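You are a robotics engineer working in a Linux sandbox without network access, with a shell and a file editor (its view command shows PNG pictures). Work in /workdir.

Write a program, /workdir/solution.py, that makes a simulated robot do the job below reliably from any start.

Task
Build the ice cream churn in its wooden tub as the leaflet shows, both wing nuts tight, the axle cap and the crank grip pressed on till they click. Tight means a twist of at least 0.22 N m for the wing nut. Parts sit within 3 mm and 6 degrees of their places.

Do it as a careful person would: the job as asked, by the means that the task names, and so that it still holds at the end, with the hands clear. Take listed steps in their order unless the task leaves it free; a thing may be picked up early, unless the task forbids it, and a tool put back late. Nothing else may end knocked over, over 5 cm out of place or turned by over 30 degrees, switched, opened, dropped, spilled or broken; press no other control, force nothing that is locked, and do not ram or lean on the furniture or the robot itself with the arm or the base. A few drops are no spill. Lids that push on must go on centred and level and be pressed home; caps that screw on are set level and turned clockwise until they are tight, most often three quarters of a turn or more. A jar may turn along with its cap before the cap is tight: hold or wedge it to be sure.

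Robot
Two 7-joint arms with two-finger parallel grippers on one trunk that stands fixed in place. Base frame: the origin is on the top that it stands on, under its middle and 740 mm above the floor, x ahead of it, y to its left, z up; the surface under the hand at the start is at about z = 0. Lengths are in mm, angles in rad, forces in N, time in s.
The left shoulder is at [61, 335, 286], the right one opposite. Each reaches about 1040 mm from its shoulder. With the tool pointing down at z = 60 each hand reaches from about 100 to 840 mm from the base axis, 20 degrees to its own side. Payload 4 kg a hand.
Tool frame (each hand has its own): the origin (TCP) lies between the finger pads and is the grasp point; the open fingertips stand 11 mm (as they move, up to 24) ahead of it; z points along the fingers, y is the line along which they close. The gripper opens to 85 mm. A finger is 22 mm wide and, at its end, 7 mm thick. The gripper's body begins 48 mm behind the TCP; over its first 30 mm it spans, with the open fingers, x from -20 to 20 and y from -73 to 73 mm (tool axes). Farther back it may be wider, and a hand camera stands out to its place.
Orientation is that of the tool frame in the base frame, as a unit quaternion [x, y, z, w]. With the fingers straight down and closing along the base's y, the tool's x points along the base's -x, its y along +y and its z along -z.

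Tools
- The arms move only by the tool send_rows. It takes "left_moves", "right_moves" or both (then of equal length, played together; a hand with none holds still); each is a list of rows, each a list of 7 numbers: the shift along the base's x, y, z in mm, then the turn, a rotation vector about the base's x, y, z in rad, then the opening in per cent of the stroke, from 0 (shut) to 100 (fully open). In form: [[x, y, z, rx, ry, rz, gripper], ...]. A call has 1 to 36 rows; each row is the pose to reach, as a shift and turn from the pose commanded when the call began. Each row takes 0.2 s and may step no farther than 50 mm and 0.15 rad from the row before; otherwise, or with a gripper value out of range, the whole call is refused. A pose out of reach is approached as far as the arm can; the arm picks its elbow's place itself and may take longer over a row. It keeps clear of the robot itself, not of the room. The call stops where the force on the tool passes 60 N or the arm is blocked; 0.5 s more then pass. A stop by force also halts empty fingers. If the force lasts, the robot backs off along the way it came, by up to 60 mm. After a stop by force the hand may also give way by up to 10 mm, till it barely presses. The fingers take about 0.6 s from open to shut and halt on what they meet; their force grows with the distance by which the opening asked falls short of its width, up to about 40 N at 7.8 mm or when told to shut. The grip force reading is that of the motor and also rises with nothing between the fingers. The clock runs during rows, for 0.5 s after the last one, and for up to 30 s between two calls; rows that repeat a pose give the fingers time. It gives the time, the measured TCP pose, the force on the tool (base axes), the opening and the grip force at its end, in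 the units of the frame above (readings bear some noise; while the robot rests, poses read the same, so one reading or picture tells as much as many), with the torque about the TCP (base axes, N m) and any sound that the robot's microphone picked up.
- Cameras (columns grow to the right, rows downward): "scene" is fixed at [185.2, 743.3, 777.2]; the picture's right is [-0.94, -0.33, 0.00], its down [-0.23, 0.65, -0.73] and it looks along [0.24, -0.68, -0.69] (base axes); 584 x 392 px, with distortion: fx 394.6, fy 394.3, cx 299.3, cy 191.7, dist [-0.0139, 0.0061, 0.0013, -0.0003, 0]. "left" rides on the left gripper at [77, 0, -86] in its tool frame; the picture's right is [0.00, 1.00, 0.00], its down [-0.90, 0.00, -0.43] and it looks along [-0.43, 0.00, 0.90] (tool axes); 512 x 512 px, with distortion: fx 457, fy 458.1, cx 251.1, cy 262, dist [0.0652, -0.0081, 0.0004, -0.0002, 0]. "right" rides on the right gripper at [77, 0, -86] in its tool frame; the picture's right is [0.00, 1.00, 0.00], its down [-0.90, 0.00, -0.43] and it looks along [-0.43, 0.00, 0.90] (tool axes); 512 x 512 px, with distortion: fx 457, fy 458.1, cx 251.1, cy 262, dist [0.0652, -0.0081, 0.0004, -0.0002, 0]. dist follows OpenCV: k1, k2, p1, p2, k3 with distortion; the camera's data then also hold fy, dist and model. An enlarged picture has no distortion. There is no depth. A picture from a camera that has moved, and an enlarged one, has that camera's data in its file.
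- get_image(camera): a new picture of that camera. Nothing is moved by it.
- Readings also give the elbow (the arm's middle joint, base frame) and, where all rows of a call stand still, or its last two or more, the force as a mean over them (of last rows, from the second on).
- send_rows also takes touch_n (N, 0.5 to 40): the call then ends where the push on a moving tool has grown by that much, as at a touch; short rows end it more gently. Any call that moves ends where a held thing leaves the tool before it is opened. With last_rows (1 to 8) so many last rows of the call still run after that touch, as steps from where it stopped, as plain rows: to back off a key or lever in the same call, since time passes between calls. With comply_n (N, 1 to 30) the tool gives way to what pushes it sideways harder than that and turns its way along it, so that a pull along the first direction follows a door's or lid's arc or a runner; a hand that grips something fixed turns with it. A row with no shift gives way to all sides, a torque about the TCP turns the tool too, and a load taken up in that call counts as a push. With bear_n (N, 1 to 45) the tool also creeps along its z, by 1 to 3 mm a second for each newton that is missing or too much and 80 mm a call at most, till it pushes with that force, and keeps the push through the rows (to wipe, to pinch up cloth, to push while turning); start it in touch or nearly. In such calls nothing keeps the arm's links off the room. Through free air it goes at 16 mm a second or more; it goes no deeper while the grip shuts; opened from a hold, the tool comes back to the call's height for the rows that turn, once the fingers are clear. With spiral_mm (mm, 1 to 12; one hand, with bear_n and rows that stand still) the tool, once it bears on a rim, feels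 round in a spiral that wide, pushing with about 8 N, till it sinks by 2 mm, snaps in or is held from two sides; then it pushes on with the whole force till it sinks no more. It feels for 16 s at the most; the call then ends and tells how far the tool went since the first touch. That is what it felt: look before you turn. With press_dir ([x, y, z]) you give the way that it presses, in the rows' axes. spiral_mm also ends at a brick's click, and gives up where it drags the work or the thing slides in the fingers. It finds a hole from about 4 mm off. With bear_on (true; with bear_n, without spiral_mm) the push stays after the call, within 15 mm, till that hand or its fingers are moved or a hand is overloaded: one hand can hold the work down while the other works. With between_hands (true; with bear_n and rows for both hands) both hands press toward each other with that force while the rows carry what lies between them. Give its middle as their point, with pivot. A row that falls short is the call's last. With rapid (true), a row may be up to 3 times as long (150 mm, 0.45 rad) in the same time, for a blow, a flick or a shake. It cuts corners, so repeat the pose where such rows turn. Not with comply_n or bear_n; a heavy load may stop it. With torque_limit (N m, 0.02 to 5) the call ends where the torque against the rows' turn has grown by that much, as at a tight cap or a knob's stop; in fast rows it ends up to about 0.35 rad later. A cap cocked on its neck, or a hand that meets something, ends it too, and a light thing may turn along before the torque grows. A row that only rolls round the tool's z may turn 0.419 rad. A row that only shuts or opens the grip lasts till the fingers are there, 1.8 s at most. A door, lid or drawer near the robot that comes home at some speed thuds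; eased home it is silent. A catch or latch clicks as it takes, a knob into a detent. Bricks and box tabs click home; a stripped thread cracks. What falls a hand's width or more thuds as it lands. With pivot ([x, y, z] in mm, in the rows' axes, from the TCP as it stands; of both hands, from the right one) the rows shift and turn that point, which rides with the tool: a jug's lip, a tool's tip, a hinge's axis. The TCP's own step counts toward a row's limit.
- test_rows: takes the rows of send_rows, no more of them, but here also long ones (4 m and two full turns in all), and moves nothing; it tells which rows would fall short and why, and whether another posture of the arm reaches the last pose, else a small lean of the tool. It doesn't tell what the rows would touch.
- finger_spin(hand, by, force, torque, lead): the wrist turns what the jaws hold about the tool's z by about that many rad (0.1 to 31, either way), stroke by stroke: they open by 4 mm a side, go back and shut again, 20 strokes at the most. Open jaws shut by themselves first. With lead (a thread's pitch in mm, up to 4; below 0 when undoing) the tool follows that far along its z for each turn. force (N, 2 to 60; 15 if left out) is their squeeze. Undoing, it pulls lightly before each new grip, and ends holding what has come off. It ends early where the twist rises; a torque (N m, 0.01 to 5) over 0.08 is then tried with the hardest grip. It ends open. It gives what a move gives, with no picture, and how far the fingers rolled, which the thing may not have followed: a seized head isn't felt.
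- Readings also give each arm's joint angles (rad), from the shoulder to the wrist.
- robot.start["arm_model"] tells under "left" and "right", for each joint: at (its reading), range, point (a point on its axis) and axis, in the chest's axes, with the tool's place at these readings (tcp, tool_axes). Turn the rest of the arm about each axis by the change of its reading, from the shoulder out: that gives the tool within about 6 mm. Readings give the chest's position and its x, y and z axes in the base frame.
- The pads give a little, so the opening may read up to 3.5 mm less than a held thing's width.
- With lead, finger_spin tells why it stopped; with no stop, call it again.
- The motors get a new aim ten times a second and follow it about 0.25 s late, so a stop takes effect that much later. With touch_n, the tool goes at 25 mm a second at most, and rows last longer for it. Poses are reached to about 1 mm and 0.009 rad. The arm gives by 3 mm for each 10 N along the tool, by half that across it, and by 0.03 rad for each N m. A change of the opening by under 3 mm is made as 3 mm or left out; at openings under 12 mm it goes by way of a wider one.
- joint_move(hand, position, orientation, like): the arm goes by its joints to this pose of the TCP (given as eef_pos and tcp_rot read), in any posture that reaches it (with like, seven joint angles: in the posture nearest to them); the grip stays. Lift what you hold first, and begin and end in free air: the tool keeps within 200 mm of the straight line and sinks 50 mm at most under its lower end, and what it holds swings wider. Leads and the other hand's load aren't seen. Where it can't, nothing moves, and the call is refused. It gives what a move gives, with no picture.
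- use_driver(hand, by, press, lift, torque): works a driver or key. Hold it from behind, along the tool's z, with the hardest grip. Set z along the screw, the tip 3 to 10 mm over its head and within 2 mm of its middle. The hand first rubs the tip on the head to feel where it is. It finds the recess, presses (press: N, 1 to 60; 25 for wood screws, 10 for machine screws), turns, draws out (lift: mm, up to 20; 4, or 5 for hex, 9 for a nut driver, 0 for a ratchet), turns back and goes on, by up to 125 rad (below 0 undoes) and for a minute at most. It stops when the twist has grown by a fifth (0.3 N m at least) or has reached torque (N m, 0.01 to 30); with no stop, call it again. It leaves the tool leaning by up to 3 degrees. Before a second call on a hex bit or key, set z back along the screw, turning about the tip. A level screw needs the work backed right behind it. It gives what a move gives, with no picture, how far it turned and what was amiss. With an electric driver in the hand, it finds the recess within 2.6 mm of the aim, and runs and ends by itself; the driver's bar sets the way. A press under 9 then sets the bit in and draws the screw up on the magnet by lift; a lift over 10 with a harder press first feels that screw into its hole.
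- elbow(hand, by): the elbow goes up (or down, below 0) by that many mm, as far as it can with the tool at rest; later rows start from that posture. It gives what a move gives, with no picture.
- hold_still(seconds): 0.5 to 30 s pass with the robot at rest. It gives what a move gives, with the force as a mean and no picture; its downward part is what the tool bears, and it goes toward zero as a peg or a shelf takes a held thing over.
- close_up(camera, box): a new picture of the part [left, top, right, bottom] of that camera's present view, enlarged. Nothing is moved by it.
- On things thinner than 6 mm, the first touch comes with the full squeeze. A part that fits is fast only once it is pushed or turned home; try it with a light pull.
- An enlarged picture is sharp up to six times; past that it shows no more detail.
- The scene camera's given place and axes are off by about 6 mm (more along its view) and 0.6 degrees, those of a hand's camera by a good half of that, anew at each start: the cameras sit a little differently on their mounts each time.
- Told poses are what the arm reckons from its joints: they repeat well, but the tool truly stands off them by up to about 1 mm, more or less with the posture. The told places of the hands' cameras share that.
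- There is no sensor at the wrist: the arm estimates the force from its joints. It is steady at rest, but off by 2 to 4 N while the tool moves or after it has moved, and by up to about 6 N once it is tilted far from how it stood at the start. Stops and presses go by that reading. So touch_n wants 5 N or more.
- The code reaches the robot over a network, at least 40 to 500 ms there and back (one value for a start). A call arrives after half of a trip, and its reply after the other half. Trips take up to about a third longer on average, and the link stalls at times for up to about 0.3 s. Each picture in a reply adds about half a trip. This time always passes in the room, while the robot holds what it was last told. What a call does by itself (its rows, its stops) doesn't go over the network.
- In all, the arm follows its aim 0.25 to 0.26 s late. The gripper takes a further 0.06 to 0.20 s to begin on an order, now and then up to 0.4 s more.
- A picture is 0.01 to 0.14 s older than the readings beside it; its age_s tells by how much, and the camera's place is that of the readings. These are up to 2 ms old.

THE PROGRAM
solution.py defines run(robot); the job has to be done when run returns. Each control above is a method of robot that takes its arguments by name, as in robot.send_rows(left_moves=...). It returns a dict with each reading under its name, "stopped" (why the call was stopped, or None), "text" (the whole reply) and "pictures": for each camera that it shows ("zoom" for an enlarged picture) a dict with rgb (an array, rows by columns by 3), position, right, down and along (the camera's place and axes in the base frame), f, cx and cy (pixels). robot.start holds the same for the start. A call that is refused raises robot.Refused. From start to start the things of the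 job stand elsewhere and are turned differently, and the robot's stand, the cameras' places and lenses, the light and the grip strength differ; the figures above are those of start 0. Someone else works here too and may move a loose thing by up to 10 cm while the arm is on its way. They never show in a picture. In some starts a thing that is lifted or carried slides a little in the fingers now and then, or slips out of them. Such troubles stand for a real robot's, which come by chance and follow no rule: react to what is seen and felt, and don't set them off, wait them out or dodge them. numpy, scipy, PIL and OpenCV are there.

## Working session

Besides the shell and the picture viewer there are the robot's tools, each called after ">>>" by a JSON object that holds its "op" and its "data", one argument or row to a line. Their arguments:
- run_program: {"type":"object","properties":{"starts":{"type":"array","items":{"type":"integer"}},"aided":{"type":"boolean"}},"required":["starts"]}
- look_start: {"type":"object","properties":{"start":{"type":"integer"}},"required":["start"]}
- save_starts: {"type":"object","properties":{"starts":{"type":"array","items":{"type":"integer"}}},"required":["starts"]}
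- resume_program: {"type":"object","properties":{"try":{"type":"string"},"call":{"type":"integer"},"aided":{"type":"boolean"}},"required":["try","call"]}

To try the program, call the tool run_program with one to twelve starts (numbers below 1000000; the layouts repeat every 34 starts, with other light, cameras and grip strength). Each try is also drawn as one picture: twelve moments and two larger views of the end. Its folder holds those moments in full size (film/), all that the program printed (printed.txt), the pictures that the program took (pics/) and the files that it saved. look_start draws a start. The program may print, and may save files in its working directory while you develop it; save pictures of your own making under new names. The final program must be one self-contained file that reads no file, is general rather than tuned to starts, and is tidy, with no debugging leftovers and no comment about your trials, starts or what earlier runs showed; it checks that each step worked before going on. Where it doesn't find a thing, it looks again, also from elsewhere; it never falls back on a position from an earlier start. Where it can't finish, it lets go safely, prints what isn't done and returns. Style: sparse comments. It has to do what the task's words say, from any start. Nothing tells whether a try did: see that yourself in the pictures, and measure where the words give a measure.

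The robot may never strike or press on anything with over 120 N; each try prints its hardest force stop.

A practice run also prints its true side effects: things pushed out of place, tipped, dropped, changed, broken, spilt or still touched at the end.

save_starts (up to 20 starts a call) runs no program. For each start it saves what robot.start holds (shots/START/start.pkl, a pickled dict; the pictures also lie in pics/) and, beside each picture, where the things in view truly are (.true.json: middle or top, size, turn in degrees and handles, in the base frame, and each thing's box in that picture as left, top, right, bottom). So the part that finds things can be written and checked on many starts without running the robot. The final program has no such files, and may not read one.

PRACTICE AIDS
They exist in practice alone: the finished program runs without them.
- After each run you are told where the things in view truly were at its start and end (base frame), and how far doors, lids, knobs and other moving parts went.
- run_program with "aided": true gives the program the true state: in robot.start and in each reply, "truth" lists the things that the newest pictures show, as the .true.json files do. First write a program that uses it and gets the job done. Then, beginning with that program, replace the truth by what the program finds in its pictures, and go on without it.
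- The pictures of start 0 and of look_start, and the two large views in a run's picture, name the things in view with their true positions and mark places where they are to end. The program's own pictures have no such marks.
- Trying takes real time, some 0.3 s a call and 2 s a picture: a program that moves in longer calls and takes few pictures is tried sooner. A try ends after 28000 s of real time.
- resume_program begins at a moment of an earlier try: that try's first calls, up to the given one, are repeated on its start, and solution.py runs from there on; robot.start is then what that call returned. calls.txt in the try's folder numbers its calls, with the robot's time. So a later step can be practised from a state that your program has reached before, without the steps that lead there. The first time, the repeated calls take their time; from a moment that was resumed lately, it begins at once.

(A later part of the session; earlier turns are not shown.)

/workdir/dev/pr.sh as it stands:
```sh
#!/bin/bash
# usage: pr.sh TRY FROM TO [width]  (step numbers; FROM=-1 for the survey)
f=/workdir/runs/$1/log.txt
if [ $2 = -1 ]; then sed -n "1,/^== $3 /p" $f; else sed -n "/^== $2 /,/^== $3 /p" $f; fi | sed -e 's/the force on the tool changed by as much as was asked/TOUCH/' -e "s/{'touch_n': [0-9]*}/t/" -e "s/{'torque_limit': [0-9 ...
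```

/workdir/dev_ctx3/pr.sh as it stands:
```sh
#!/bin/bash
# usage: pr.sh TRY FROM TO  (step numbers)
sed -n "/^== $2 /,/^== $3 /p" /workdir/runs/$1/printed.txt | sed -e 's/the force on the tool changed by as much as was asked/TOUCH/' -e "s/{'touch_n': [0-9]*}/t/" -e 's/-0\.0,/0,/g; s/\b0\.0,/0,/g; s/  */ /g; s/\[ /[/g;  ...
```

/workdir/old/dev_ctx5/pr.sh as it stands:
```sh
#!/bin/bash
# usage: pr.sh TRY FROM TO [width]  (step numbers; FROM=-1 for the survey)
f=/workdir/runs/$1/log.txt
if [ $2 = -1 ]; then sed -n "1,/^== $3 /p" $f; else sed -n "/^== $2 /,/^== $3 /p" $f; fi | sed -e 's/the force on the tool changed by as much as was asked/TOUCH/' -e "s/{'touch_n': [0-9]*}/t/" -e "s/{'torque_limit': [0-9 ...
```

```bash
cd /workdir; for d in runs/02[38]_* runs/030_*; do t=$(basename $d); bash dev/pr.sh $t 8 9 200 | awk -v t=$t '/track_churn/{match($0,/yaw=[-0-9.]*/); by=substr($0,RSTART+4,RLENGTH-4)} /measure_hold bush/{match($0,/yaw=[-0-9.]*/); y=substr($0,RSTART+4,RLENGTH-4); n=0; fm=0} / enter /{n++; match($0,/F=\[[^]]*\]/); split(substr($0,RSTART+3,RLENGTH-4),F,","); last=F[3]} /TROUBLE.*go in/{print t,"FAIL rel",(y-by+720)%360,"mod30",(y-by+720)%30,"mod22.5",(y-by+720)%22.5,n} / settle /{if(n){print t,"ok   rel",(y-by+720)%360,"mod30",(y-by+720)%30,"mod22.5",(y-by+720)%22.5,n,"F",last; n=0}}'; done; bash dev/pr.sh 030_start13 8 9 150 | grep -v "swing\|approach" | tail -16;  bash dev/pr.sh 030_start10 8 9 150 | grep -v "swing\|approach" | tail -16
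```

```text
023_start0 ok   rel 22 mod30 22 mod22.5 22 4 F -0.1
023_start5 ok   rel 205 mod30 25 mod22.5 2.5 4 F 2.0
028_start0 ok   rel 113 mod30 23 mod22.5 0.5 4 F 0.0
028_start1 FAIL rel 195 mod30 15 mod22.5 15 30
028_start1 ok   rel 204 mod30 24 mod22.5 1.5 4 F 0.2
028_start17 ok   rel 292 mod30 22 mod22.5 22 4 F -0.9
028_start5 ok   rel 25 mod30 25 mod22.5 2.5 4 F 1.4
030_start10 FAIL rel 276 mod30 6 mod22.5 6 30
030_start10 FAIL rel 276 mod30 6 mod22.5 6 30
030_start10 FAIL rel 277 mod30 7 mod22.5 7 30
030_start10 ok   rel 52 mod30 22 mod22.5 7 4 F 0.5
030_start13 FAIL rel 91 mod30 1 mod22.5 1 30
030_start13 FAIL rel 96 mod30 6 mod22.5 6 30
030_start13 FAIL rel 97 mod30 7 mod22.5 7 30
030_start13 ok   rel 51 mod30 21 mod22.5 6 4 F -1.1
030_start2 FAIL rel 259 mod30 19 mod22.5 11.5 30
030_start2 FAIL rel 260 mod30 20 mod22.5 12.5 30
030_start2 FAIL rel 260 mod30 20 mod22.5 12.5 30
030_start2 FAIL rel 11 mod30 11 mod22.5 11 30
030_start2 FAIL rel 11 mod30 11 mod22.5 11 30
030_start2 FAIL rel 10 mod30 10 mod22.5 10 30
030_start2 FAIL rel 173 mod30 23 mod22.5 15.5 30
030_start3 ok   rel 127 mod30 7 mod22.5 14.5 4 F 0.5
030_start4 ok   rel 233 mod30 23 mod22.5 8 4 F 2.7
 [150] measure_hold bush d=[0.1 0 0 0 -0.3 0] sc=0.77>0.79/178 at [403.3 -202 209.6 0.3 -0.4 -75] true-est=[-1.2 0 0.4] yaw=6.0 tilt=1
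 [151] track_churn bridge d=[0.3 -1.5 0 0 0 0] sc=0.53>0.84/300 at [351.5 -216.5 160 0 0 -44.8] true-est=[-0.5 1.5 -0.5] yaw=-45.0 tilt=0
 [152] pinpoint paddle d=[0 1.1 0 0 0 -0.3] sc=0.22>0.75/28 at [351 -215.9 16.5 0 0 14.6] true-est=[0 0.9 0] yaw=-164.0 tilt=0
 [153] pinpoint bridge d=[0 0.9 0 0 0 0] sc=0.28>0.47/20 at [351.5 -215.7 160 0 0 -44.8] true-est=[-0.5 0.7 -0.5] yaw=-45.0 tilt=0
1111 #590 aim l [-52.3,-14.2,0.5,0.0] part=[351.1 -215.3 210.2] F=[1.8,-1.7,-0.2] w=24.8 
 [154] measure_hold bush d=[0 0 0 0 -0.1 0] sc=0.74>0.75/178 at [351.1 -215.3 210.2 -0.1 0 -74.8] true-est=[-1.1 -0.7 0.8] yaw=6.0 tilt=1
1113 #592 enter l [-0.2,-0.5,-18.1,-0.0] t part=[350.3 -216.1 191.3] F=[-0.8,-1.5,0.2] w=24.8 
1115 #593 enter l [0.3,0.2,-8.1,-0.0] t part=[351.1 -215.5 183.5] F=[0,-1.9,0.8] w=24.8 
1116 #594 enter l [0.4,0.1,-9.6,-0.0] t part=[351.2 -215.4 173.7] F=[0.8,-1.4,0.6] w=24.8 
1118 #595 enter l [0,-0.1,-8.4,-0.0] t part=[351.6 -215.6 165.8] F=[0.6,-2.8,-1.1] w=24.8 
1120 #596 settle l [0,0.2,-7.3,-0.0] t part=[351.9 -215.7 159.4] F=[0,-2.6,2.9] w=24.4 
1121 #597 back_off l [0,0,0,0.0] tcp=[352.2 -215.9 195.4] F=[0.5,-2.4,1.6] w=32.6 
1123 #598 back_off l [0.5,-0.1,24.0,0.0] tcp=[352.3 -215.5 219.3] F=[0.4,-1.2,-1.0] w=32.6 
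 [155] measure bush d=[-0.4 -0.2 0.6 0.1 -0.5 0.3] sc=0.68>0.81/154 at [351.5 -215.9 160 0.3 -0.3 -74.5] true-est=[-0.5 -0.1 0] yaw=6.0 tilt=0
1125 #600 lift_clear l [-0.2,0.2,30.0,0.0] t tcp=[352.6 -215.8 249.5] F=[0.8,-0.9,-0.4] w=32.6 
== 9 small gear
 [159] measure_hold bush d=[0 0 0.1 0 -0.2 0] sc=0.71>0.73/176 at [381.9 -39.7 210.1 -0.2 0 -135.7] true-est=[1.1 0.7 -0.1] yaw=-38.0 tilt=0
 [160] track_churn bridge d=[0 -0.7 0 0 0 0] sc=0.79>0.84/270 at [343.9 -1 160 0 0 -90.4] true-est=[1.1 1 -0.5] yaw=-90.0 tilt=0
 [161] pinpoint paddle d=[-0.1 0.5 0 0 0 -6.1] sc=0.25>0.63/30 at [343.8 -0.5 16.5 0 0 -29.7] true-est=[1.2 0.5 0] yaw=148.0 tilt=0
 [162] pinpoint bridge d=[-0.1 0.2 0 0 0 0] sc=0.44>0.44/20 at [343.8 -0.7 160 0 0 -90.4] true-est=[1.2 0.7 -0.5] yaw=-90.0 tilt=0
1189 #616 aim r [-38.3,39.1,0.1,0.0] part=[344.8 -0.2 210.2] F=[0.5,-0.1,-0.9] w=24.8 
 [163] measure_hold bush d=[0 0 0 0 -0.2 0] sc=0.69>0.69/176 at [344.9 -0.3 210.2 0.3 -0.5 -135.4] true-est=[0.1 0.2 0.8] yaw=-38.0 tilt=0
1191 #618 enter r [-0.5,-0.2,-17.9,-0.0] t part=[343.6 -0.3 191.9] F=[-0.8,-1.0,-0.2] w=24.8 
1193 #619 enter r [0.2,0.1,-8.3,-0.0] t part=[343.5 -0.5 183.6] F=[-0.4,0.2,1.0] w=24.8 
1194 #620 enter r [0.1,-0.2,-9.5,-0.0] t part=[344 -0.7 174.3] F=[0.2,-0.9,0.0] w=24.8 
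1196 #621 enter r [0,-0.1,-8.6,0.0] t part=[344 -0.1 166] F=[-0.7,0.6,0.5] w=24.8 
1198 #622 settle r [0,0.3,-7.2,-0.0] t part=[343.7 -0.4 159.6] F=[0.2,0.4,1.6] w=24.8 
1200 #623 back_off r [0,0,0,0.0] tcp=[343.8 -0.8 195.4] F=[0.6,0.6,0.2] w=32.5 
1201 #624 back_off r [0.1,-0.2,24.0,0.0] tcp=[344 -0.6 220] F=[0,-1.0,-1.0] w=32.5 
 [164] measure bush d=[0 0 0 -0.4 -0.1 -0.2] sc=0.80>0.85/152 at [343.6 -0.4 159.6 0.1 -0.1 -135.8] true-est=[0.4 0.4 0.4] yaw=-38.0 tilt=0
1204 #626 lift_clear r [-0.1,0.2,30.3,0.0] t tcp=[344 -0.7 250.3] F=[0.7,0.6,-1.0] w=32.5 
== 9 small gear
```

```bash
cd /workdir; bash dev/pr.sh 030_start11 2 4 170 | grep -v "swing" | sed -n '8,50p' | cut -c1-170; echo; bash dev/pr.sh 030_start7 -1 0 150 | grep -i "cover\|scan " | head -50
```

```text
180 #125 approach l [0.4,0.2,-41.9,-0.0] t tcp=[378.5 250.8 128.3] F=[-0.4,-0.3,-0.9] w=20.5 
181 #126 pick l [0,0,0,0.0] tcp=[378.5 250.8 128.3] F=[-0.4,0.2,0.2] w=3.5 
183 #127 lift_clear l [-0.1,0,29.7,0.0] t part=[335.8 262.3 29.9] F=[-0.1,-1.5,-3.5] w=3.5 
 [57] measure_hold creamcan d=[0 0.3 0.3 -0.3 -0.1 0.7] sc=0.51>0.75/172 at [336.5 262.3 29.5 -0.3 -0.4 -16.1] true-est=[0.9 0.3 0.5] yaw=-65.0 tilt=0
 [58] measure_hold creamcan d=[0 0.4 -0.5 0.1 0 0.2] sc=0.81>0.88/168 at [295 50.5 107.5 0.2 0.3 -59.8] true-est=[-0.2 -0.2 -0.5] yaw=-108.0 tilt=0
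 [59] track_churn tub d=[0 -0.2 0 0 0 0] sc=0.80>0.81/183 at [295.1 50.3 0 0 0 -89.8] true-est=[-0.1 -0.3 -0.1] yaw=-90.0 tilt=0
192 #134 aim l [-0.3,0.3,-0.4,-0.0] part=[295 50.2 106.3] F=[0.3,1.0,-3.0] w=3.5 
 [60] measure_hold creamcan d=[0 0.1 -0.4 0 0 0.1] sc=0.87>0.88/157 at [295.1 50.2 106.8 0 0 -60.3] true-est=[-0.1 -0.2 0.2] yaw=-109.0 tilt=0
196 #136 enter l [0.1,0.1,-81.1,0.0] t part=[295 50.6 26.3] F=[1.0,0.8,-2.9] w=3.5 
198 #137 enter l [0,-0.4,-8.9,0.0] t part=[295.3 50.2 16.9] F=[0.6,1.3,-2.8] w=3.5 
199 #138 settle l [0.1,0.1,-6.7,0.0] t part=[296.2 49.1 12.6] F=[4.2,0.2,1.5] w=3.5 
201 #139 back_off l [0,0,0,0.0] tcp=[317.9 11.4 140.4] F=[1.9,1.4,-0.6] w=12.0 
202 #140 back_off l [0.3,-0.4,24.9,0.0] tcp=[317.6 11.9 163.4] F=[-1.0,0.7,-1.3] w=12.0 
 [61] measure creamcan d=[-0.5 0.5 0.2 0.1 0.2 0.8] sc=0.85>0.90/161 at [295.7 49.6 12.8 -0.1 0.1 -59] true-est=[0.1 -0.6 -0.8] yaw=-108.0 tilt=0
204 #142 lift_clear l [0,0.2,30.0,0.0] t tcp=[317.4 11.7 194] F=[1.0,1.9,-0.1] w=12.0 
== 3 paddle
 plan paddle left cost=0.6 w=10 tilt=0/0 from [324 -172 0 0 0 -77.] to [295 50 17 0 0 -30.] cpu=28
 [62] locate_approach paddle d=[-1.9 1.6 0 0 0 0.7] sc=0.11>0.69/139 at [321.9 -170 0 0 0 -76] true-est=[-0.9 0 0.5] yaw=-76.0 tilt=0
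 rel=1.39
210 #146 approach l [42.0,12.1,-67.9,0.0] tcp=[322 -170.3 201.1] F=[1.3,2.1,-0.4] w=26.0 
 [63] approach paddle d=[-0.3 0.2 -0.6 0 0 -0.3] sc=0.53>0.59/449 at [321.6 -169.9 -0.6 0 0 -76.4] true-est=[-0.6 -0.1 1.1] yaw=-76.0 tilt=0
213 #148 approach l [-0.4,0.2,-41.7,-0.0] t tcp=[321.3 -170 159.8] F=[0.1,1.3,-0.4] w=26.0 
214 #149 pick l [0,0,0,0.0] tcp=[321.2 -169.8 160.3] F=[0.4,1.7,-0.5] w=10.0 
216 #150 lift_clear l [-0.2,-0.1,30.1,0.0] t part=[321.5 -168.9 30.4] F=[1.5,1.5,-4.2] w=10.0 
 [64] measure_hold paddle d=[0 0.2 0 -0.7 -0.6 0.2] sc=0.22>0.48/481 at [320.5 -171.2 30.4 -1 -0.2 -76.5] true-est=[0.9 -0.1 -16.9] yaw=-76.0 tilt=1
 [65] measure_hold paddle d=[0 0 0.2 0.4 0.3 1] sc=0.34>0.46/480 at [267.4 2.9 174.5 0.4 0.2 -30.6] true-est=[0.4 0.7 -20] yaw=-31.0 tilt=1
 [66] track_churn tub d=[0.2 0.3 0 0 0 0] sc=0.81>0.82/137 at [295.3 50.6 0 0 0 -89.8] true-est=[-0.3 -0.6 -0.1] yaw=-90.0 tilt=0
 [67] pinpoint creamcan d=[0.3 -1.3 0 0 0 0] sc=0.62>0.94/164 at [295.6 49.3 12 0 0 -89.8] true-est=[0.4 -0.3 0] yaw=-108.0 tilt=0
226 #158 aim l [27.6,47.3,0.6,0.0] part=[295.4 50.3 175.5] F=[-1.4,-0.1,-2.0] w=10.0 
 [68] measure_hold paddle d=[0 0 0 0.1 0.2 0.3] sc=0.44>0.44/482 at [295.5 51.1 175.5 0.6 0.3 -30.4] true-est=[-0.7 0.9 -20] yaw=-31.0 tilt=1
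228 #160 enter l [-0.2,0,-31.2,0.0] t part=[295.8 49.1 143.7] F=[1.2,1.3,-3.2] w=10.0 
230 #161 enter l [-0.1,-0.1,-8.2,0.0] t part=[295.7 49.6 135.9] F=[0.8,2.8,-1.4] w=10.0 
235 #162 enter l [0,-0.3,-108.7,0.0] t part=[295.5 48.3 36.1] F=[1.3,1.1,2.3] w=10.0 TOUCH 
236 #163 enter l [0.1,0.5,-9.1,0.0] t part=[295.5 48.7 36.1] F=[0.7,0.6,1.8] w=10.0 TOUCH 
237 #164 enter l [0.2,0.5,-9.1,-0.0] t part=[295.7 48.5 36.1] F=[0.4,0,1.7] w=10.0 TOUCH 
!! TROUBLE Trouble something is in the way ['insert','enter']
243 #165 lift_clear l [0,-0.2,140.0,0.0] t part=[295.7 49.3 176.4] F=[0.5,1.8,-1.9] w=10.0 
 [69] measure_tub tub d=[-0.1 -0.1 0 0 0 0] sc=0.77>0.78/220 at [295.1 50.5 0 0 0 -89.8] true-est=[-0.1 -0.5 -0.1] yaw=-90.0 tilt=0
 [70] measure_hold paddle d=[0 -0.1 0.2 -0.1 0.4 1.4] sc=0.29>0.36/479 at [270.8 2.6 161.7 0.6 -0.2 -31.2] true-est=[-0.3 -0.8 -20.2] yaw=-35.0 tilt=0
 [71] track_churn tub d=[-0.2 0 0 0 0 0] sc=0.76>0.77/137 at [294.9 50.4 0 0 0 -89.8] true-est=[0.1 -0.4 -0.1] yaw=-90.0 tilt=0
 [72] pinpoint creamcan d=[0.3 0.3 0 0 0 0] sc=0.80>0.90/159 at [295.6 49.4 12 0 0 -89.8] true-est=[0.4 -0.4 0] yaw=-108.0 tilt=0
259 #172 aim l [26.0,48.5,0.1,0.0] part=[295.9 48.9 161.9] F=[0.9,0,-1.8] w=10.0 
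 [73] measure_hold paddle d=[0 0 0.2 0.1 0.1 1.1] sc=0.35>0.35/479 at [295.9 49.5 161.7 0 0 -30.9] true-est=[-0.9 -1.5 -19.2] yaw=-34.0 tilt=1

 scan left [482 260 447.] False 14
 cand cover 0.46 [392 444 0.] true-est=[1 0.3 0.5] yaw=-170.0 tilt=0
 [4] locate_confirm cover d=[-0.3 -0.2 0 0 0 0] sc=0.48>0.52/267 at [391.7 443.5 0 0 0 0] true-est=[1.3 0.5 0.5] yaw=-170.0 tilt=0
 scanned 4.3 s; missing ['cream can','paddle','cover','bridge','wing nut','wing nut','small gear','large gear','crank','crank grip','axle cap']
 scan left [221 220 453.] False 11
 cand cover 0.33 [392 444 -0.] true-est=[1.2 0.2 0.5] yaw=-170.0 tilt=0
 [11] locate_confirm cover d=[-0.5 0.1 0 0 0 0] sc=0.32>0.46/267 at [391.3 443.9 0 0 0 0] true-est=[1.7 0.1 0.5] yaw=-170.0 tilt=0
 scanned 5.7 s; missing ['paddle','cover','bridge','wing nut','wing nut','large gear','crank','axle cap']
 scan left [200 -216 447.] False 8
 scanned 6.4 s; missing ['paddle','cover','wing nut']
 scan left [497 -221 447.] False 3
 scanned 4.0 s; missing ['cover']
 scan left [98 22 337.] True 1
 scanned 0.1 s; missing ['cover']
 scan left [324 373 337.] True 1
 cand cover 0.31 [399 446 0.] true-est=[-5.8 -2.1 0.5] yaw=-170.0 tilt=0
 cand cover 0.41 [399 446 21.] true-est=[-5.6 -1.5 0.5] yaw=-170.0 tilt=0
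 [47] locate_confirm cover d=[-1.4 2.7 0 0 0 0] sc=0.14>0.18/175 at [397.2 448.2 21 0 180 0] true-est=[-4.2 -4.2 0.5] yaw=-170.0 tilt=0
 [48] locate_confirm cover d=[-5.9 -2.3 0 0 0 0] sc=0.13>0.51/236 at [392.9 443.8 0 0 0 0] true-est=[0.1 0.2 0.5] yaw=-170.0 tilt=0
 scanned 0.2 s; missing ['cover']
 scan left [530 -4 337.] True 1
 scanned 0.1 s; missing ['cover']
 scan left [320 -335 337.] True 1
 scanned 0.1 s; missing ['cover']
 scan left [602 394 336.] True 1
 scanned 0.1 s; missing ['cover']
 scan left [153 262 358.] True 1
 cand cover 0.20 [9 247 21.] true-est=[384.4 196.9 0.5] yaw=-170.0 tilt=0
 scanned 0.1 s; missing ['cover']
 scan left [157 -249 352.] True 1
 scanned 0.1 s; missing ['cover']
 scan right [599 -441 338.] True 1
 scanned 0.1 s; missing ['cover']
 scan right [349 -32 339.] True 1
 scanned 0.1 s; missing ['cover']
 scan right [521 218 338.] True 1
 cand cover 0.52 [390 442 0.] true-est=[3.3 2 0.5] yaw=-170.0 tilt=0
 cand cover 0.43 [399 439 21.] true-est=[-6.4 4.7 0.5] yaw=-170.0 tilt=0
 [49] locate_confirm cover d=[0.7 -0.3 0 0 0 0] sc=0.41>0.54/263 at [390.4 441.7 0 0 0 0] true-est=[2.6 2.3 0.5] yaw=-170.0 tilt=0
 [50] locate_confirm cover d=[-0.3 1.1 0 0 0 0] sc=0.17>0.17/180 at [399.1 440.4 21 0 180 0] true-est=[-6.1 3.6 0.5] yaw=-170.0 tilt=0
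 scanned 0.2 s; missing ['cover']
 scan right [222 223 339.] True 1
 scanned 0.1 s; missing ['cover']
 scan right [197 -281 339.] True 1
 scanned 0.1 s; missing ['cover']
 scan right [498 -277 338.] True 1
 scanned 0.1 s; missing ['cover']
!! TROUBLE Trouble not found: cover ['run','prepare','survey','find']
```

```bash
cd /workdir; wc -l dev/p*.py; cat dev/p1_base.py dev/p2_shape.py dev/p3_parts.py
```

```text
  143 dev/p1_base.py
  149 dev/p2_shape.py
  197 dev/p3_parts.py
  288 dev/p4_view.py
   55 dev/p5_arm.py
  299 dev/p6_rig.py
  163 dev/p7_plan.py
  148 dev/p8_scout.py
  548 dev/p9_job.py
 1990 total
"""Builds the ice cream churn in its tub, in the order of the leaflet.

Lengths are in mm and angles in rad; poses are 4 x 4 matrices.
"""
import collections
import contextlib
import copy
import functools
import itertools

import cv2
import numpy as np
from scipy.ndimage import median_filter
from scipy.spatial import Delaunay, cKDTree
from scipy.spatial.distance import cdist
from scipy.spatial.transform import Rotation

PI = np.pi
X, Y, Z = np.eye(3)
HANDS = ("left", "right")


class Trouble(Exception):
    """A step did not work out."""


class Refused(Trouble):
    """The robot would not make a move."""


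class Unclear(Trouble):
    """A picture does not show how a part sits in the fingers."""


class Lost(Trouble):
    """A part has to be found again."""


class Missed(Lost):
    """A part is not where it seemed to be."""


# ---------------------------------------------------------------- geometry

def unit(v):
    v = np.asarray(v, float)
    return v / np.maximum(np.linalg.norm(v, axis=-1, keepdims=True), 1e-12)


def norm(v):
    return float(np.linalg.norm(v))


def wrap(angle, period=2 * PI):
    return (angle + period / 2) % period - period / 2


def pose(at=(0, 0, 0), rot=None):
    T = np.eye(4)
    T[:3, 3] = at
    if rot is not None:
        T[:3, :3] = rot
    return T


def shift(x=0.0, y=0.0, z=0.0):
    return pose((x, y, z))


def turn(vector):
    return pose(rot=cv2.Rodrigues(np.asarray(vector, float))[0])


def flat(x, y, yaw, z=0.0):
    return shift(x, y, z) @ turn(Z * yaw)


def about(point, vector):
    return pose(point) @ turn(vector) @ pose(-np.asarray(point))


def nudge(step):
    return pose(step[:3]) @ turn(step[3:])


def inv(T):
    return pose(-T[:3, :3].T @ T[:3, 3], T[:3, :3].T)


def apply(T, points):
    return np.asarray(points, float) @ T[:3, :3].T + T[:3, 3]


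def rotvec(T):
    return Rotation.from_matrix(T[:3, :3]).as_rotvec()


def heading(v):
    return float(np.arctan2(v[1], v[0]))


def yaw_of(T):
    return heading(T[:3, 0])


def lean_of(T):
    return angle_between(T[:3, 2], Z)


def way(angle):
    return np.array([np.cos(angle), np.sin(angle), 0.0])


def angle_between(a, b):
    return float(np.arctan2(norm(np.cross(a, b)), np.dot(a, b)))


def swing(a, b):
    """The shortest turn that takes direction a to b, as a rotation vector."""
    return unit(np.cross(a, b)) * angle_between(a, b)


def circle(r, at=(0, 0), first=0.0, last=2 * PI):
    a = np.linspace(first, last, 49)
    return np.c_[at[0] + r * np.cos(a), at[1] + r * np.sin(a)]


def rectangle(width, depth, at=(0, 0)):
    return np.array([[1, -1], [1, 1], [-1, 1], [-1, -1]]) * (width / 2, depth / 2) + at


def spaced(path, step):
    """Evenly spaced points along a polyline, and its direction at each."""
    legs = np.diff(path, axis=0)
    ends = np.cumsum(np.linalg.norm(legs, axis=1))
    count = max(16, int(ends[-1] / step / 4) * 4)
    along = (np.arange(count) + 0.5) * ends[-1] / count
    k = np.searchsorted(ends, along)
    return path[k + 1] - unit(legs[k]) * (ends[k] - along)[:, None], unit(legs[k])


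def raised(points, z):
    return np.c_[points, np.full(len(points), z)]

# ---------------------------------------------------------------- shapes

class Raster:
    """A plane figure, slightly shrunk, for quick inside tests."""

    def __init__(self, outline, holes=(), cell=0.25):
        self.low, self.cell = outline.min(0) - 1.0, cell
        size = ((outline.max(0) + 1.0 - self.low) / cell).astype(int) + 1
        mask = np.zeros(size[::-1], np.uint8)
        for ring, value in [(outline, 1)] + [(h, 0) for h in holes]:
            cv2.fillPoly(mask, [np.round((ring - self.low) / cell).astype(np.int32)], value)
        self.mask = cv2.erode(mask, np.ones((3, 3), np.uint8)) > 0

    def holds(self, u, v):
        i = np.clip((u - self.low[0]) / self.cell + 0.5, 0, self.mask.shape[1] - 1).astype(int)
        j = np.clip((v - self.low[1]) / self.cell + 0.5, 0, self.mask.shape[0] - 1).astype(int)
        return self.mask[j, i]


class Shape:
    """The solids of a part and the edges that a camera can see of it.

    An edge sample is a row: a point, the tangent there, and for a rounded edge the normals
    of its two faces, as such an edge shows only where just one of them is turned to the eye.
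    """

    def __init__(self, step):
        self.step = step
        self.edges = np.zeros((0, 12))
        self.walls = np.zeros((0, 6))
        self.solids = []
        self.skin = np.zeros((0, 3))

    def outline(self, ring, z, frame=np.eye(4), between=np.zeros((2, 2))):
        """Adds an anticlockwise outline at height z; a rounded one lies between two (outward, upward) slopes."""
        p, t = spaced(np.r_[ring, ring[:1]], self.step)
        t = raised(t, 0) @ frame[:3, :3].T
        normals = [up * np.cross(t, frame[:3, 2]) - out * frame[:3, 2] for out, up in between]
        self.edges = np.r_[self.edges, np.hstack([apply(frame, raised(p, z)), t, *normals])]
        return self

    def line(self, a, b):
        a, b = np.array(a, float), np.array(b, float)
        count = max(2, int(norm(b - a) / self.step))
        p = a + np.outer((np.arange(count) + 0.5) / count, b - a)
        self.edges = np.r_[self.edges, np.c_[p, np.tile(unit(b - a), (count, 1)), 0 * p, 0 * p]]
        return self

    def prism(self, ring, z0, z1, holes=(), faces="tb", frame=np.eye(4)):
        """Adds an upright prism, with the edges of its top, bottom or vertical corners."""
        raster, back = Raster(ring, holes), inv(frame)

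        def solid(p):
            q = apply(back, p)
            return raster.holds(q[..., 0], q[..., 1]) & (q[..., 2] > z0 + 0.3) & (q[..., 2] < z1 - 0.3)

        self.solids.append(solid)
        rim = np.r_[ring, spaced(np.r_[ring, ring[:1]], 1.5 * self.step)[0]]
        skin = [raised(rim, z) for z in np.linspace(z0, z1, int((z1 - z0) / self.step / 1.5) + 2)]
        grid = np.mgrid[tuple(map(slice, ring.min(0), ring.max(0), [2 * self.step] * 2))].reshape(2, -1).T
        skin.append(raised(grid[raster.holds(*grid.T)], z1))
        self.skin = np.r_[self.skin, apply(frame, np.concatenate(skin))]
        for face, z in (("b", z0), ("t", z1)):
            if face in faces:
                for edge in (ring, *holes):
                    self.outline(edge, z, frame)
        if "v" in faces:
            for p in ring:
                self.line(apply(frame, [*p, z0]), apply(frame, [*p, z1]))
        return self

    def lathe(self, profile, rings=(), at=(0, 0), walls=None, soft=()):
        """Adds a turned solid; its (r, z) profile runs up the outside and down the inside."""
        profile = np.array(profile, float)
        raster = Raster(np.where(profile * (1, 0) + (0, 1) > 0, profile, -1.0))
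        self.solids.append(lambda p: raster.holds(np.hypot(p[..., 0] - at[0], p[..., 1] - at[1]), p[..., 2]))
        for r, z in np.r_[profile, spaced(profile, 1.5 * self.step)[0]]:
            self.skin = np.r_[self.skin, raised(spaced(circle(r + 0.01, at), 1.5 * self.step)[0], z)]
        for r, z in profile[list(rings)]:
            self.outline(circle(r, at), z)
        for k in soft:
            self.outline(circle(profile[k, 0], at), profile[k, 1], between=np.diff(profile[k - 1:k + 2], axis=0))
        for k, (a, b) in enumerate(zip(profile, profile[1:])):
            if b[1] - a[1] > 1.5 and a[0] > 0 and (walls is None or k in walls):
                count = max(1, round(norm(b - a) / self.step))
                for s in (np.arange(count) + 0.5) / count:
                    self.walls = np.r_[self.walls, [[*at, *(a + s * (b - a)), *unit(b - a)]]]
        return self

    def box(self):
        return np.array([self.skin.min(0), self.skin.max(0)])

    def tree(self):
        return cKDTree(self.skin)

    def sparse(self):
        """A few points that are spread over the whole surface."""
        picked, apart = [], np.full(len(self.skin), np.inf)
        while apart.max() > 5 and len(picked) < 150:
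            picked.append(self.skin[apart.argmax()])
            apart = np.minimum(apart, np.linalg.norm(self.skin - picked[-1], axis=1))
        return np.array(picked)

    def grounded(self, T):
        """The same pose, raised or lowered till the shape touches the table."""
        return shift(z=-apply(T, self.skin)[:, 2].min()) @ T

    def near(self, point, radius):
        """The same solids, with only the edges round a point."""
        piece = copy.copy(self)
        piece.edges = self.edges[np.linalg.norm(self.edges[:, :3] - point, axis=1) < radius]
        x, y, r, z = self.walls.T[:4]
        piece.walls = self.walls[np.hypot(np.hypot(x - point[0], y - point[1]) + r, z - point[2]) < radius]
        return piece

    def samples(self, eye):
        """All edge samples, with the contours of turned solids as seen from the eye."""
        x, y, r, z, dr, dz = self.walls.T
        dx, dy = eye[0] - x, eye[1] - y
        cos = (r + dr / dz * (eye[2] - z)) / np.maximum(np.hypot(dx, dy), 1e-6)
        facing = ((eye - self.edges[:, None, :3]) * self.edges[:, 6:].reshape(-1, 2, 3)).sum(2)
        rows = [self.edges[facing.prod(1) <= 0, :6]]
        for side in (1, -1):
            a = np.arctan2(dy, dx) + side * np.arccos(np.clip(cos, -1, 1))
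            c, s = np.cos(a), np.sin(a)
            contour = np.c_[x + r * c, y + r * s, z, dr * c, dr * s, dz]
            rows.append(contour[abs(cos) < 0.9])
        return np.concatenate(rows)

    def hides(self, points, eye):
        """Which points have this shape between them and the eye."""
        low, high = self.box
        ray = unit(eye - points) + 1e-9
        a, b = (low - points) / ray, (high - points) / ray
        near, far = np.maximum(np.minimum(a, b).max(1), 0.8), np.maximum(a, b).min(1)
        hit = np.flatnonzero(near < far)
        hidden = np.zeros(len(points), bool)
        if len(hit):
            count = int(np.clip((far - near)[hit].max() / 0.8, 2, 120))
            s = near[hit, None] + (far - near)[hit, None] * np.linspace(0, 1, count) ** 1.5
            p = points[hit, None] + ray[hit, None] * s[..., None]
            for solid in self.solids:
                hidden[hit] |= solid(p).any(1)
        return hidden


def cogs(teeth, root, tip, phase=0.0):
    tooth = np.array([(root, -2.0), (tip - 2.7, -2.0), (tip, -0.8), (tip, 0.8), (tip - 2.7, 2.0), (root, 2.0)])
    return np.concatenate([tooth @ turn(Z * 2 * PI * (k + phase) / teeth)[:2, :2].T for k in range(teeth)])


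def rounded(width, depth, r):
    middles = rectangle(width - 2 * r, depth - 2 * r)
    return np.concatenate([circle(r, m, (k - 1) * PI / 2, k * PI / 2)[::12] for k, m in enumerate(middles)])


def make_block():
    s = Shape(2.5).prism(rounded(48, 22, 2.5), 0, 124, faces="b")
    s.outline(rounded(47.4, 21.4, 2.5), 123.3, between=[(0, 1), (-1, 0)])
    for p in rectangle(46.8, 20.8):
        s.line((*p, 3), (*p, 122))
    return s.lathe([(0, 125), (7, 125), (7, 130.3), (6.3, 131), (0, 131)], rings=(2,))


def make_can():
    return Shape(3.0).lathe([(0, 0), (46, 0), (46, 128), (44.6, 128), (44.6, 2), (0, 2)], rings=(1, 2, 3))


def make_paddle():
    s = Shape(2.0).prism(rectangle(7, 7), 161, 171, faces="tv")
    s.lathe([(0, 10), (5, 10), (5, 161), (0, 161)], rings=(2,))
    s.prism(rectangle(80, 6), 0, 7, faces="t").prism(rectangle(5, 80), 0, 6, faces="t")
    for side in (1, -1):
        s.prism(rectangle(5, 5, (37.5 * side, 0)), 7, 104, faces="tv")
        for z in (30, 62, 94):
            s.prism(rectangle(30, 8, (20 * side, 0)), z - 4, z + 4, faces="")
    return s


def make_cover():
    profile = [(41, 0), (44, 0), (44, 6), (49, 6), (49, 9), (14, 9), (14, 21), (6.1, 21), (6.1, 6), (41, 6)]
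    return Shape(2.0).lathe(profile, rings=(3, 4, 5, 6, 7), walls=(5,))


def make_bridge():
    half = np.r_[circle(20, (48, 0), 0.927, PI - 0.927)[::8], circle(22, (0, 0), 0.814, PI - 0.814)[::6]]
    back = (half * (1, -1))[::-1]
    ring = np.r_[circle(16, (112, 0), -PI / 2, PI / 2)[::2], half, circle(16, (-112, 0), PI / 2, 1.5 * PI)[::2], back]
    s = Shape(2.5).prism(ring, 0, 10, [circle(4.6, (112, 0)), circle(4.6, (-112, 0)), circle(8.3)])
    s.lathe([(0, 10), (11, 10), (11, 18), (0, 18)], rings=(2,), at=(48, 0))
    return s.lathe([(0, 18), (5, 18), (5, 50), (4, 51), (0, 51)], rings=(2, 3), at=(48, 0))


def make_nut():
    s = Shape(1.0).lathe([(4.2, 0), (8, 0), (8, 10.8), (4.2, 10.8)], rings=(0, 1, 2, 3))
    wing = np.array([(7, 2), (17, 8), (19, 18), (13, 18), (7, 10)], float)
    for side in (0, PI):
        s.prism(wing, -2, 2, faces="tbv", frame=turn(Z * side) @ turn(X * PI / 2))
    return s


def make_bush():
    return Shape(1.0).lathe([(5.4, 0), (7.8, 0), (7.8, 10), (12.5, 10), (12.5, 18), (5.4, 18)], rings=(0, 1, 3, 4, 5))


def make_small_gear():
    return Shape(1.2).prism(cogs(12, 14.2, 20.5), 0, 10, [rectangle(7.8, 7.8)])


def make_large_gear():
    s = Shape(1.5).prism(cogs(20, 26.2, 32.5, 0.5), 0, 10, [circle(5.6)])
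    s.lathe([(5.6, 10), (15, 10), (15, 14), (5.6, 14)], rings=(2,))
    return s.prism(rectangle(18, 18), 14, 22, [circle(5.6)], "tv")


def make_crank():
    ring = np.r_[circle(10, (62, 0), -1.44, 1.44)[::2], circle(18, (0, 0), 1.44, 2 * PI - 1.44)[::2]]
    s = Shape(1.5).prism(ring, 0, 8, [rectangle(19.1, 19.1)])
    return s.lathe([(0, 8), (4, 8), (4, 29), (3, 30), (0, 30)], rings=(3,), at=(62, 0))


def make_cap():
    profile = [(5, 0), (11, 0), (11, 12.5), (9, 15), (0, 16), (0, 12), (5, 12)]
    return Shape(1.0).lathe(profile, rings=(1,), soft=(2, 3))


def make_grip():
    profile = [(4.3, 0), (10.5, 0), (9.5, 10), (13.5, 29), (13.2, 32), (9, 39), (0, 40), (0, 22), (4.3, 22)]
    return Shape(1.2).lathe(profile, rings=(0, 1), soft=(3, 4, 5))


def make_tub():
    s = Shape(2.5)
    s.lathe([(0, 0), (90, 0), (94, 114), (84.2, 114), (82, 12), (0, 12)], rings=(2, 3), walls=())
    s.lathe([(51.3, 12), (51.3, 22.9), (48, 22.9), (47, 20.7), (47, 12)], rings=(1, 3), walls=())
    for side in (1, -1):
        at = (0, 65.8 * side)
        s.prism(rectangle(56.7, 29.3, at), 12, 75.2, [rectangle(50.2, 23.9, at)], "t")
        at = (112 * side, 0)
        s.prism(rectangle(32, 26, (108 * side, 0)), 108, 120, faces="")
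        s.lathe([(0, 120), (9, 120), (9, 159.2), (8, 160), (0, 160)], rings=(2,), at=at)
        s.lathe([(0, 160), (4, 160), (4, 178.5), (3, 180.2), (0, 180.2)], rings=(3,), at=at, walls=(1,))
    return s


def make_leaflet():
    board = shift(0, -97, 11) @ turn(X * PI / 3)
    s = Shape(8.0).prism(rectangle(420, 297, (0, 148.5)), -6, 0, faces="t", frame=board)
    return s.prism(rectangle(420, 193), 0, 4, faces="")


def make_finger():
    profile = np.array([(0, 0), (0, -70), (28, -70), (26, -45), (12, -20), (8, 0)], float)
    return Shape(4.0).prism(profile, -12, 12, faces="", frame=pose(rot=np.c_[Y, Z, X]))


def make_pads():
    """The edges of the wide open finger pads, in the tool's frame."""
    s = Shape(1.5)
    for side in (1, -1):
        s.line((-11.5, 43.15 * side, -25.5), (-11.5, 43.15 * side, 6.5)).line((-8, 42.35 * side, 9.85), (8, 42.35 * side, 9.85))
        s.line((11, 44.35 * side, -25.5), (11, 44.35 * side, 6.5)).line((11.6, 44.6 * side, -26.95), (11.6, 49.6 * side, -26.95))
    return s


class Kind:
    """A sort of part.

    period: the turn that maps it onto itself, 0 if it is round; guise: a turn that nearly does.
    clarity: how well its edges show in a close picture.
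    blob: the width and the height of its patch in a picture from above.
    tones: its colour against the table, each with how far it may stray.
    holds: pinches that can build it in; spare: pinches that can only move it about.
    falls: its directions that can point down when it rests other than upright.
    """

    def __init__(self, name, shape, period, clarity, blob, tones, holds=(), spare=(), falls=(), guise=None):
        self.name, self.shape, self.period, self.clarity, self.blob = name, shape, period, clarity, blob
        self.tones = {"red": (0.01, 0.06), "blue": (-0.02, 0.07), **tones}
        self.holds, self.spare = list(holds), list(spare)
        self.rests = [np.eye(4)] + [shape.grounded(turn(swing(down + 1e-6 * X, -Z))) for down in falls]
        self.turns = [turn(Z * a) for a in np.arange(0, 6.28, period or PI / 12)]
        self.guises = [turn(Z * a) for a in np.arange(guise, period - 0.01, guise)] if guise else []


# The middle of a pinch, the heading of its closing line, the width there, and how far the fingertips go past it.
Pinch = collections.namedtuple("Pinch", "middle heading width depth")


def all_round(middle, width, depth, count=8):
    return [Pinch(middle, k * PI / count, width, depth) for k in range(count)]


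RED = dict(red=(0.85, 0.25), blue=(-0.05, 0.15))
STEEL = dict(busy=(1, 0.4))
TUB = Kind("tub", make_tub(), PI, 0.75, (170, 70), dict(bright=(-0.6, 0.5), red=(0.19, 0.08), blue=(-0.23, 0.1)))
LEAFLET = Kind("leaflet", make_leaflet(), 2 * PI, 0.85, (300, 130), {})
BLOCK = Kind("freezer block", make_block(), PI, 0.75, (45, 85), dict(red=(-0.5, 0.2), blue=(0.3, 0.13)),
             holds=[Pinch((0, 0, 116), PI / 2, 22, 9), Pinch((0, 0, 116), 0, 48, 9)],
             spare=[Pinch((0, 0, 85), PI / 2, 22, 9), Pinch((0, 0, 85), 0, 48, 9)], falls=[Y, X])
CAN = Kind("cream can", make_can(), 0, 0.58, (90, 110), dict(bright=(-0.8, 0.45)),
           holds=[Pinch((44.6, 0, 116), 0, 4, 12)], falls=[X])
PADDLE = Kind("paddle", make_paddle(), PI, 0.5, (70, 60), STEEL, holds=all_round((0, 0, 148), 10, 13, 4),
              spare=all_round((0, 0, 125), 10, 9), guise=PI / 2,
              falls=[(0.39, 0.9, 0.2), (0.39, -0.9, 0.2), (0.7, 0.7, 0), (0.7, -0.7, 0)])
COVER = Kind("cover", make_cover(), 0, 0.6, (95, 9), dict(bright=(0.03, 0.25), red=(-0.1, 0.04), blue=(0.03, 0.04)),
             holds=[Pinch((0, 0, 16), 0, 28, 5.2)], spare=[Pinch((0, 0, 24), 0, 28, 8.5)], falls=[Z])
BRIDGE = Kind("bridge", make_bridge(), 2 * PI, 0.82, (130, 10), RED, holds=[Pinch((0, 0, 5), PI / 2, 34, 3.0)],
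              spare=all_round((48, 0, 38), 10, 12), falls=[(0.04, 0.94, 0.35), (0.04, -0.94, 0.35)], guise=PI)
NUT = Kind("wing nut", make_nut(), PI, 0.5, (22, 9), STEEL, holds=[Pinch((0, 0, 6), PI / 2 - 0.3, 16, 3.5)],
           spare=[Pinch((0, 0, 6), PI / 2 + 0.3, 16, 3.5), Pinch((0, 0, 15), 0, 38, 9)], falls=[(0, 0.77, 0.64), Y, Z])
BUSH = Kind("bush", make_bush(), 0, 0.75, (25, 15), dict(red=(0.22, 0.12), blue=(-0.7, 0.3)),
            holds=[Pinch((0, 0, 14), 0, 25, 2.5)], falls=[Z, (0.9, 0, -0.43)])
SMALL_GEAR = Kind("small gear", make_small_gear(), PI / 2, 0.55, (38, 9), dict(red=(0.21, 0.1), blue=(-0.9, 0.3)),
                  holds=[Pinch((0, 0, 5), k * PI / 12, 40, 3.3) for k in (1, 3, 5)], guise=PI / 6)
LARGE_GEAR = Kind("large gear", make_large_gear(), PI / 2, 0.55, (60, 11),
                  dict(bright=(0.35, 0.4), blue=(-0.08, 0.12), busy=(1, 0.5)), holds=[Pinch((0, 0, 18), 0, 18, 2.8)],
                  spare=all_round((0, 0, 5), 64, 3.3, 5), falls=[Z, (0.46, 0, 0.89)], guise=PI / 10)
CRANK = Kind("crank", make_crank(), 2 * PI, 0.82, (55, 8), RED, holds=[Pinch((0, 0, 4), PI / 2, 36, 2.4)],
             spare=all_round((62, 0, 21), 8, 9), falls=[(0.12, 0.95, 0.28), (0.12, -0.95, 0.28), (-0.27, 0, 0.96)])
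CAP = Kind("axle cap", make_cap(), 0, 0.7, (22, 12), dict(bright=(-0.95, 0.3)),
           holds=[Pinch((0, 0, 9), 0, 22, 5)], falls=[Z, X])
GRIP = Kind("crank grip", make_grip(), 0, 0.78, (30, 14), dict(red=(0.19, 0.07), blue=(-0.33, 0.09)),
            holds=[Pinch((0, 0, 29), 0, 27, 9)], falls=[(0.99, 0, -0.1)])
FINGER, PADS = make_finger(), make_pads()


class Thing:
    """One part: its pose where that is known, its seat in the tub once it is built in, and where it was seen in error."""

    def __init__(self, kind):
        self.kind, self.shape, self.name = kind, kind.shape, kind.name
        self.T = self.seat = None
        self.mirages = []

    @property
    def middle(self):
        return apply(self.T, self.shape.sparse.mean(0))

    def surroundings(self, margin):
        points = apply(self.T, self.shape.sparse)
        return np.concatenate([points + margin * way(a) for a in np.arange(4) * PI / 2])
```

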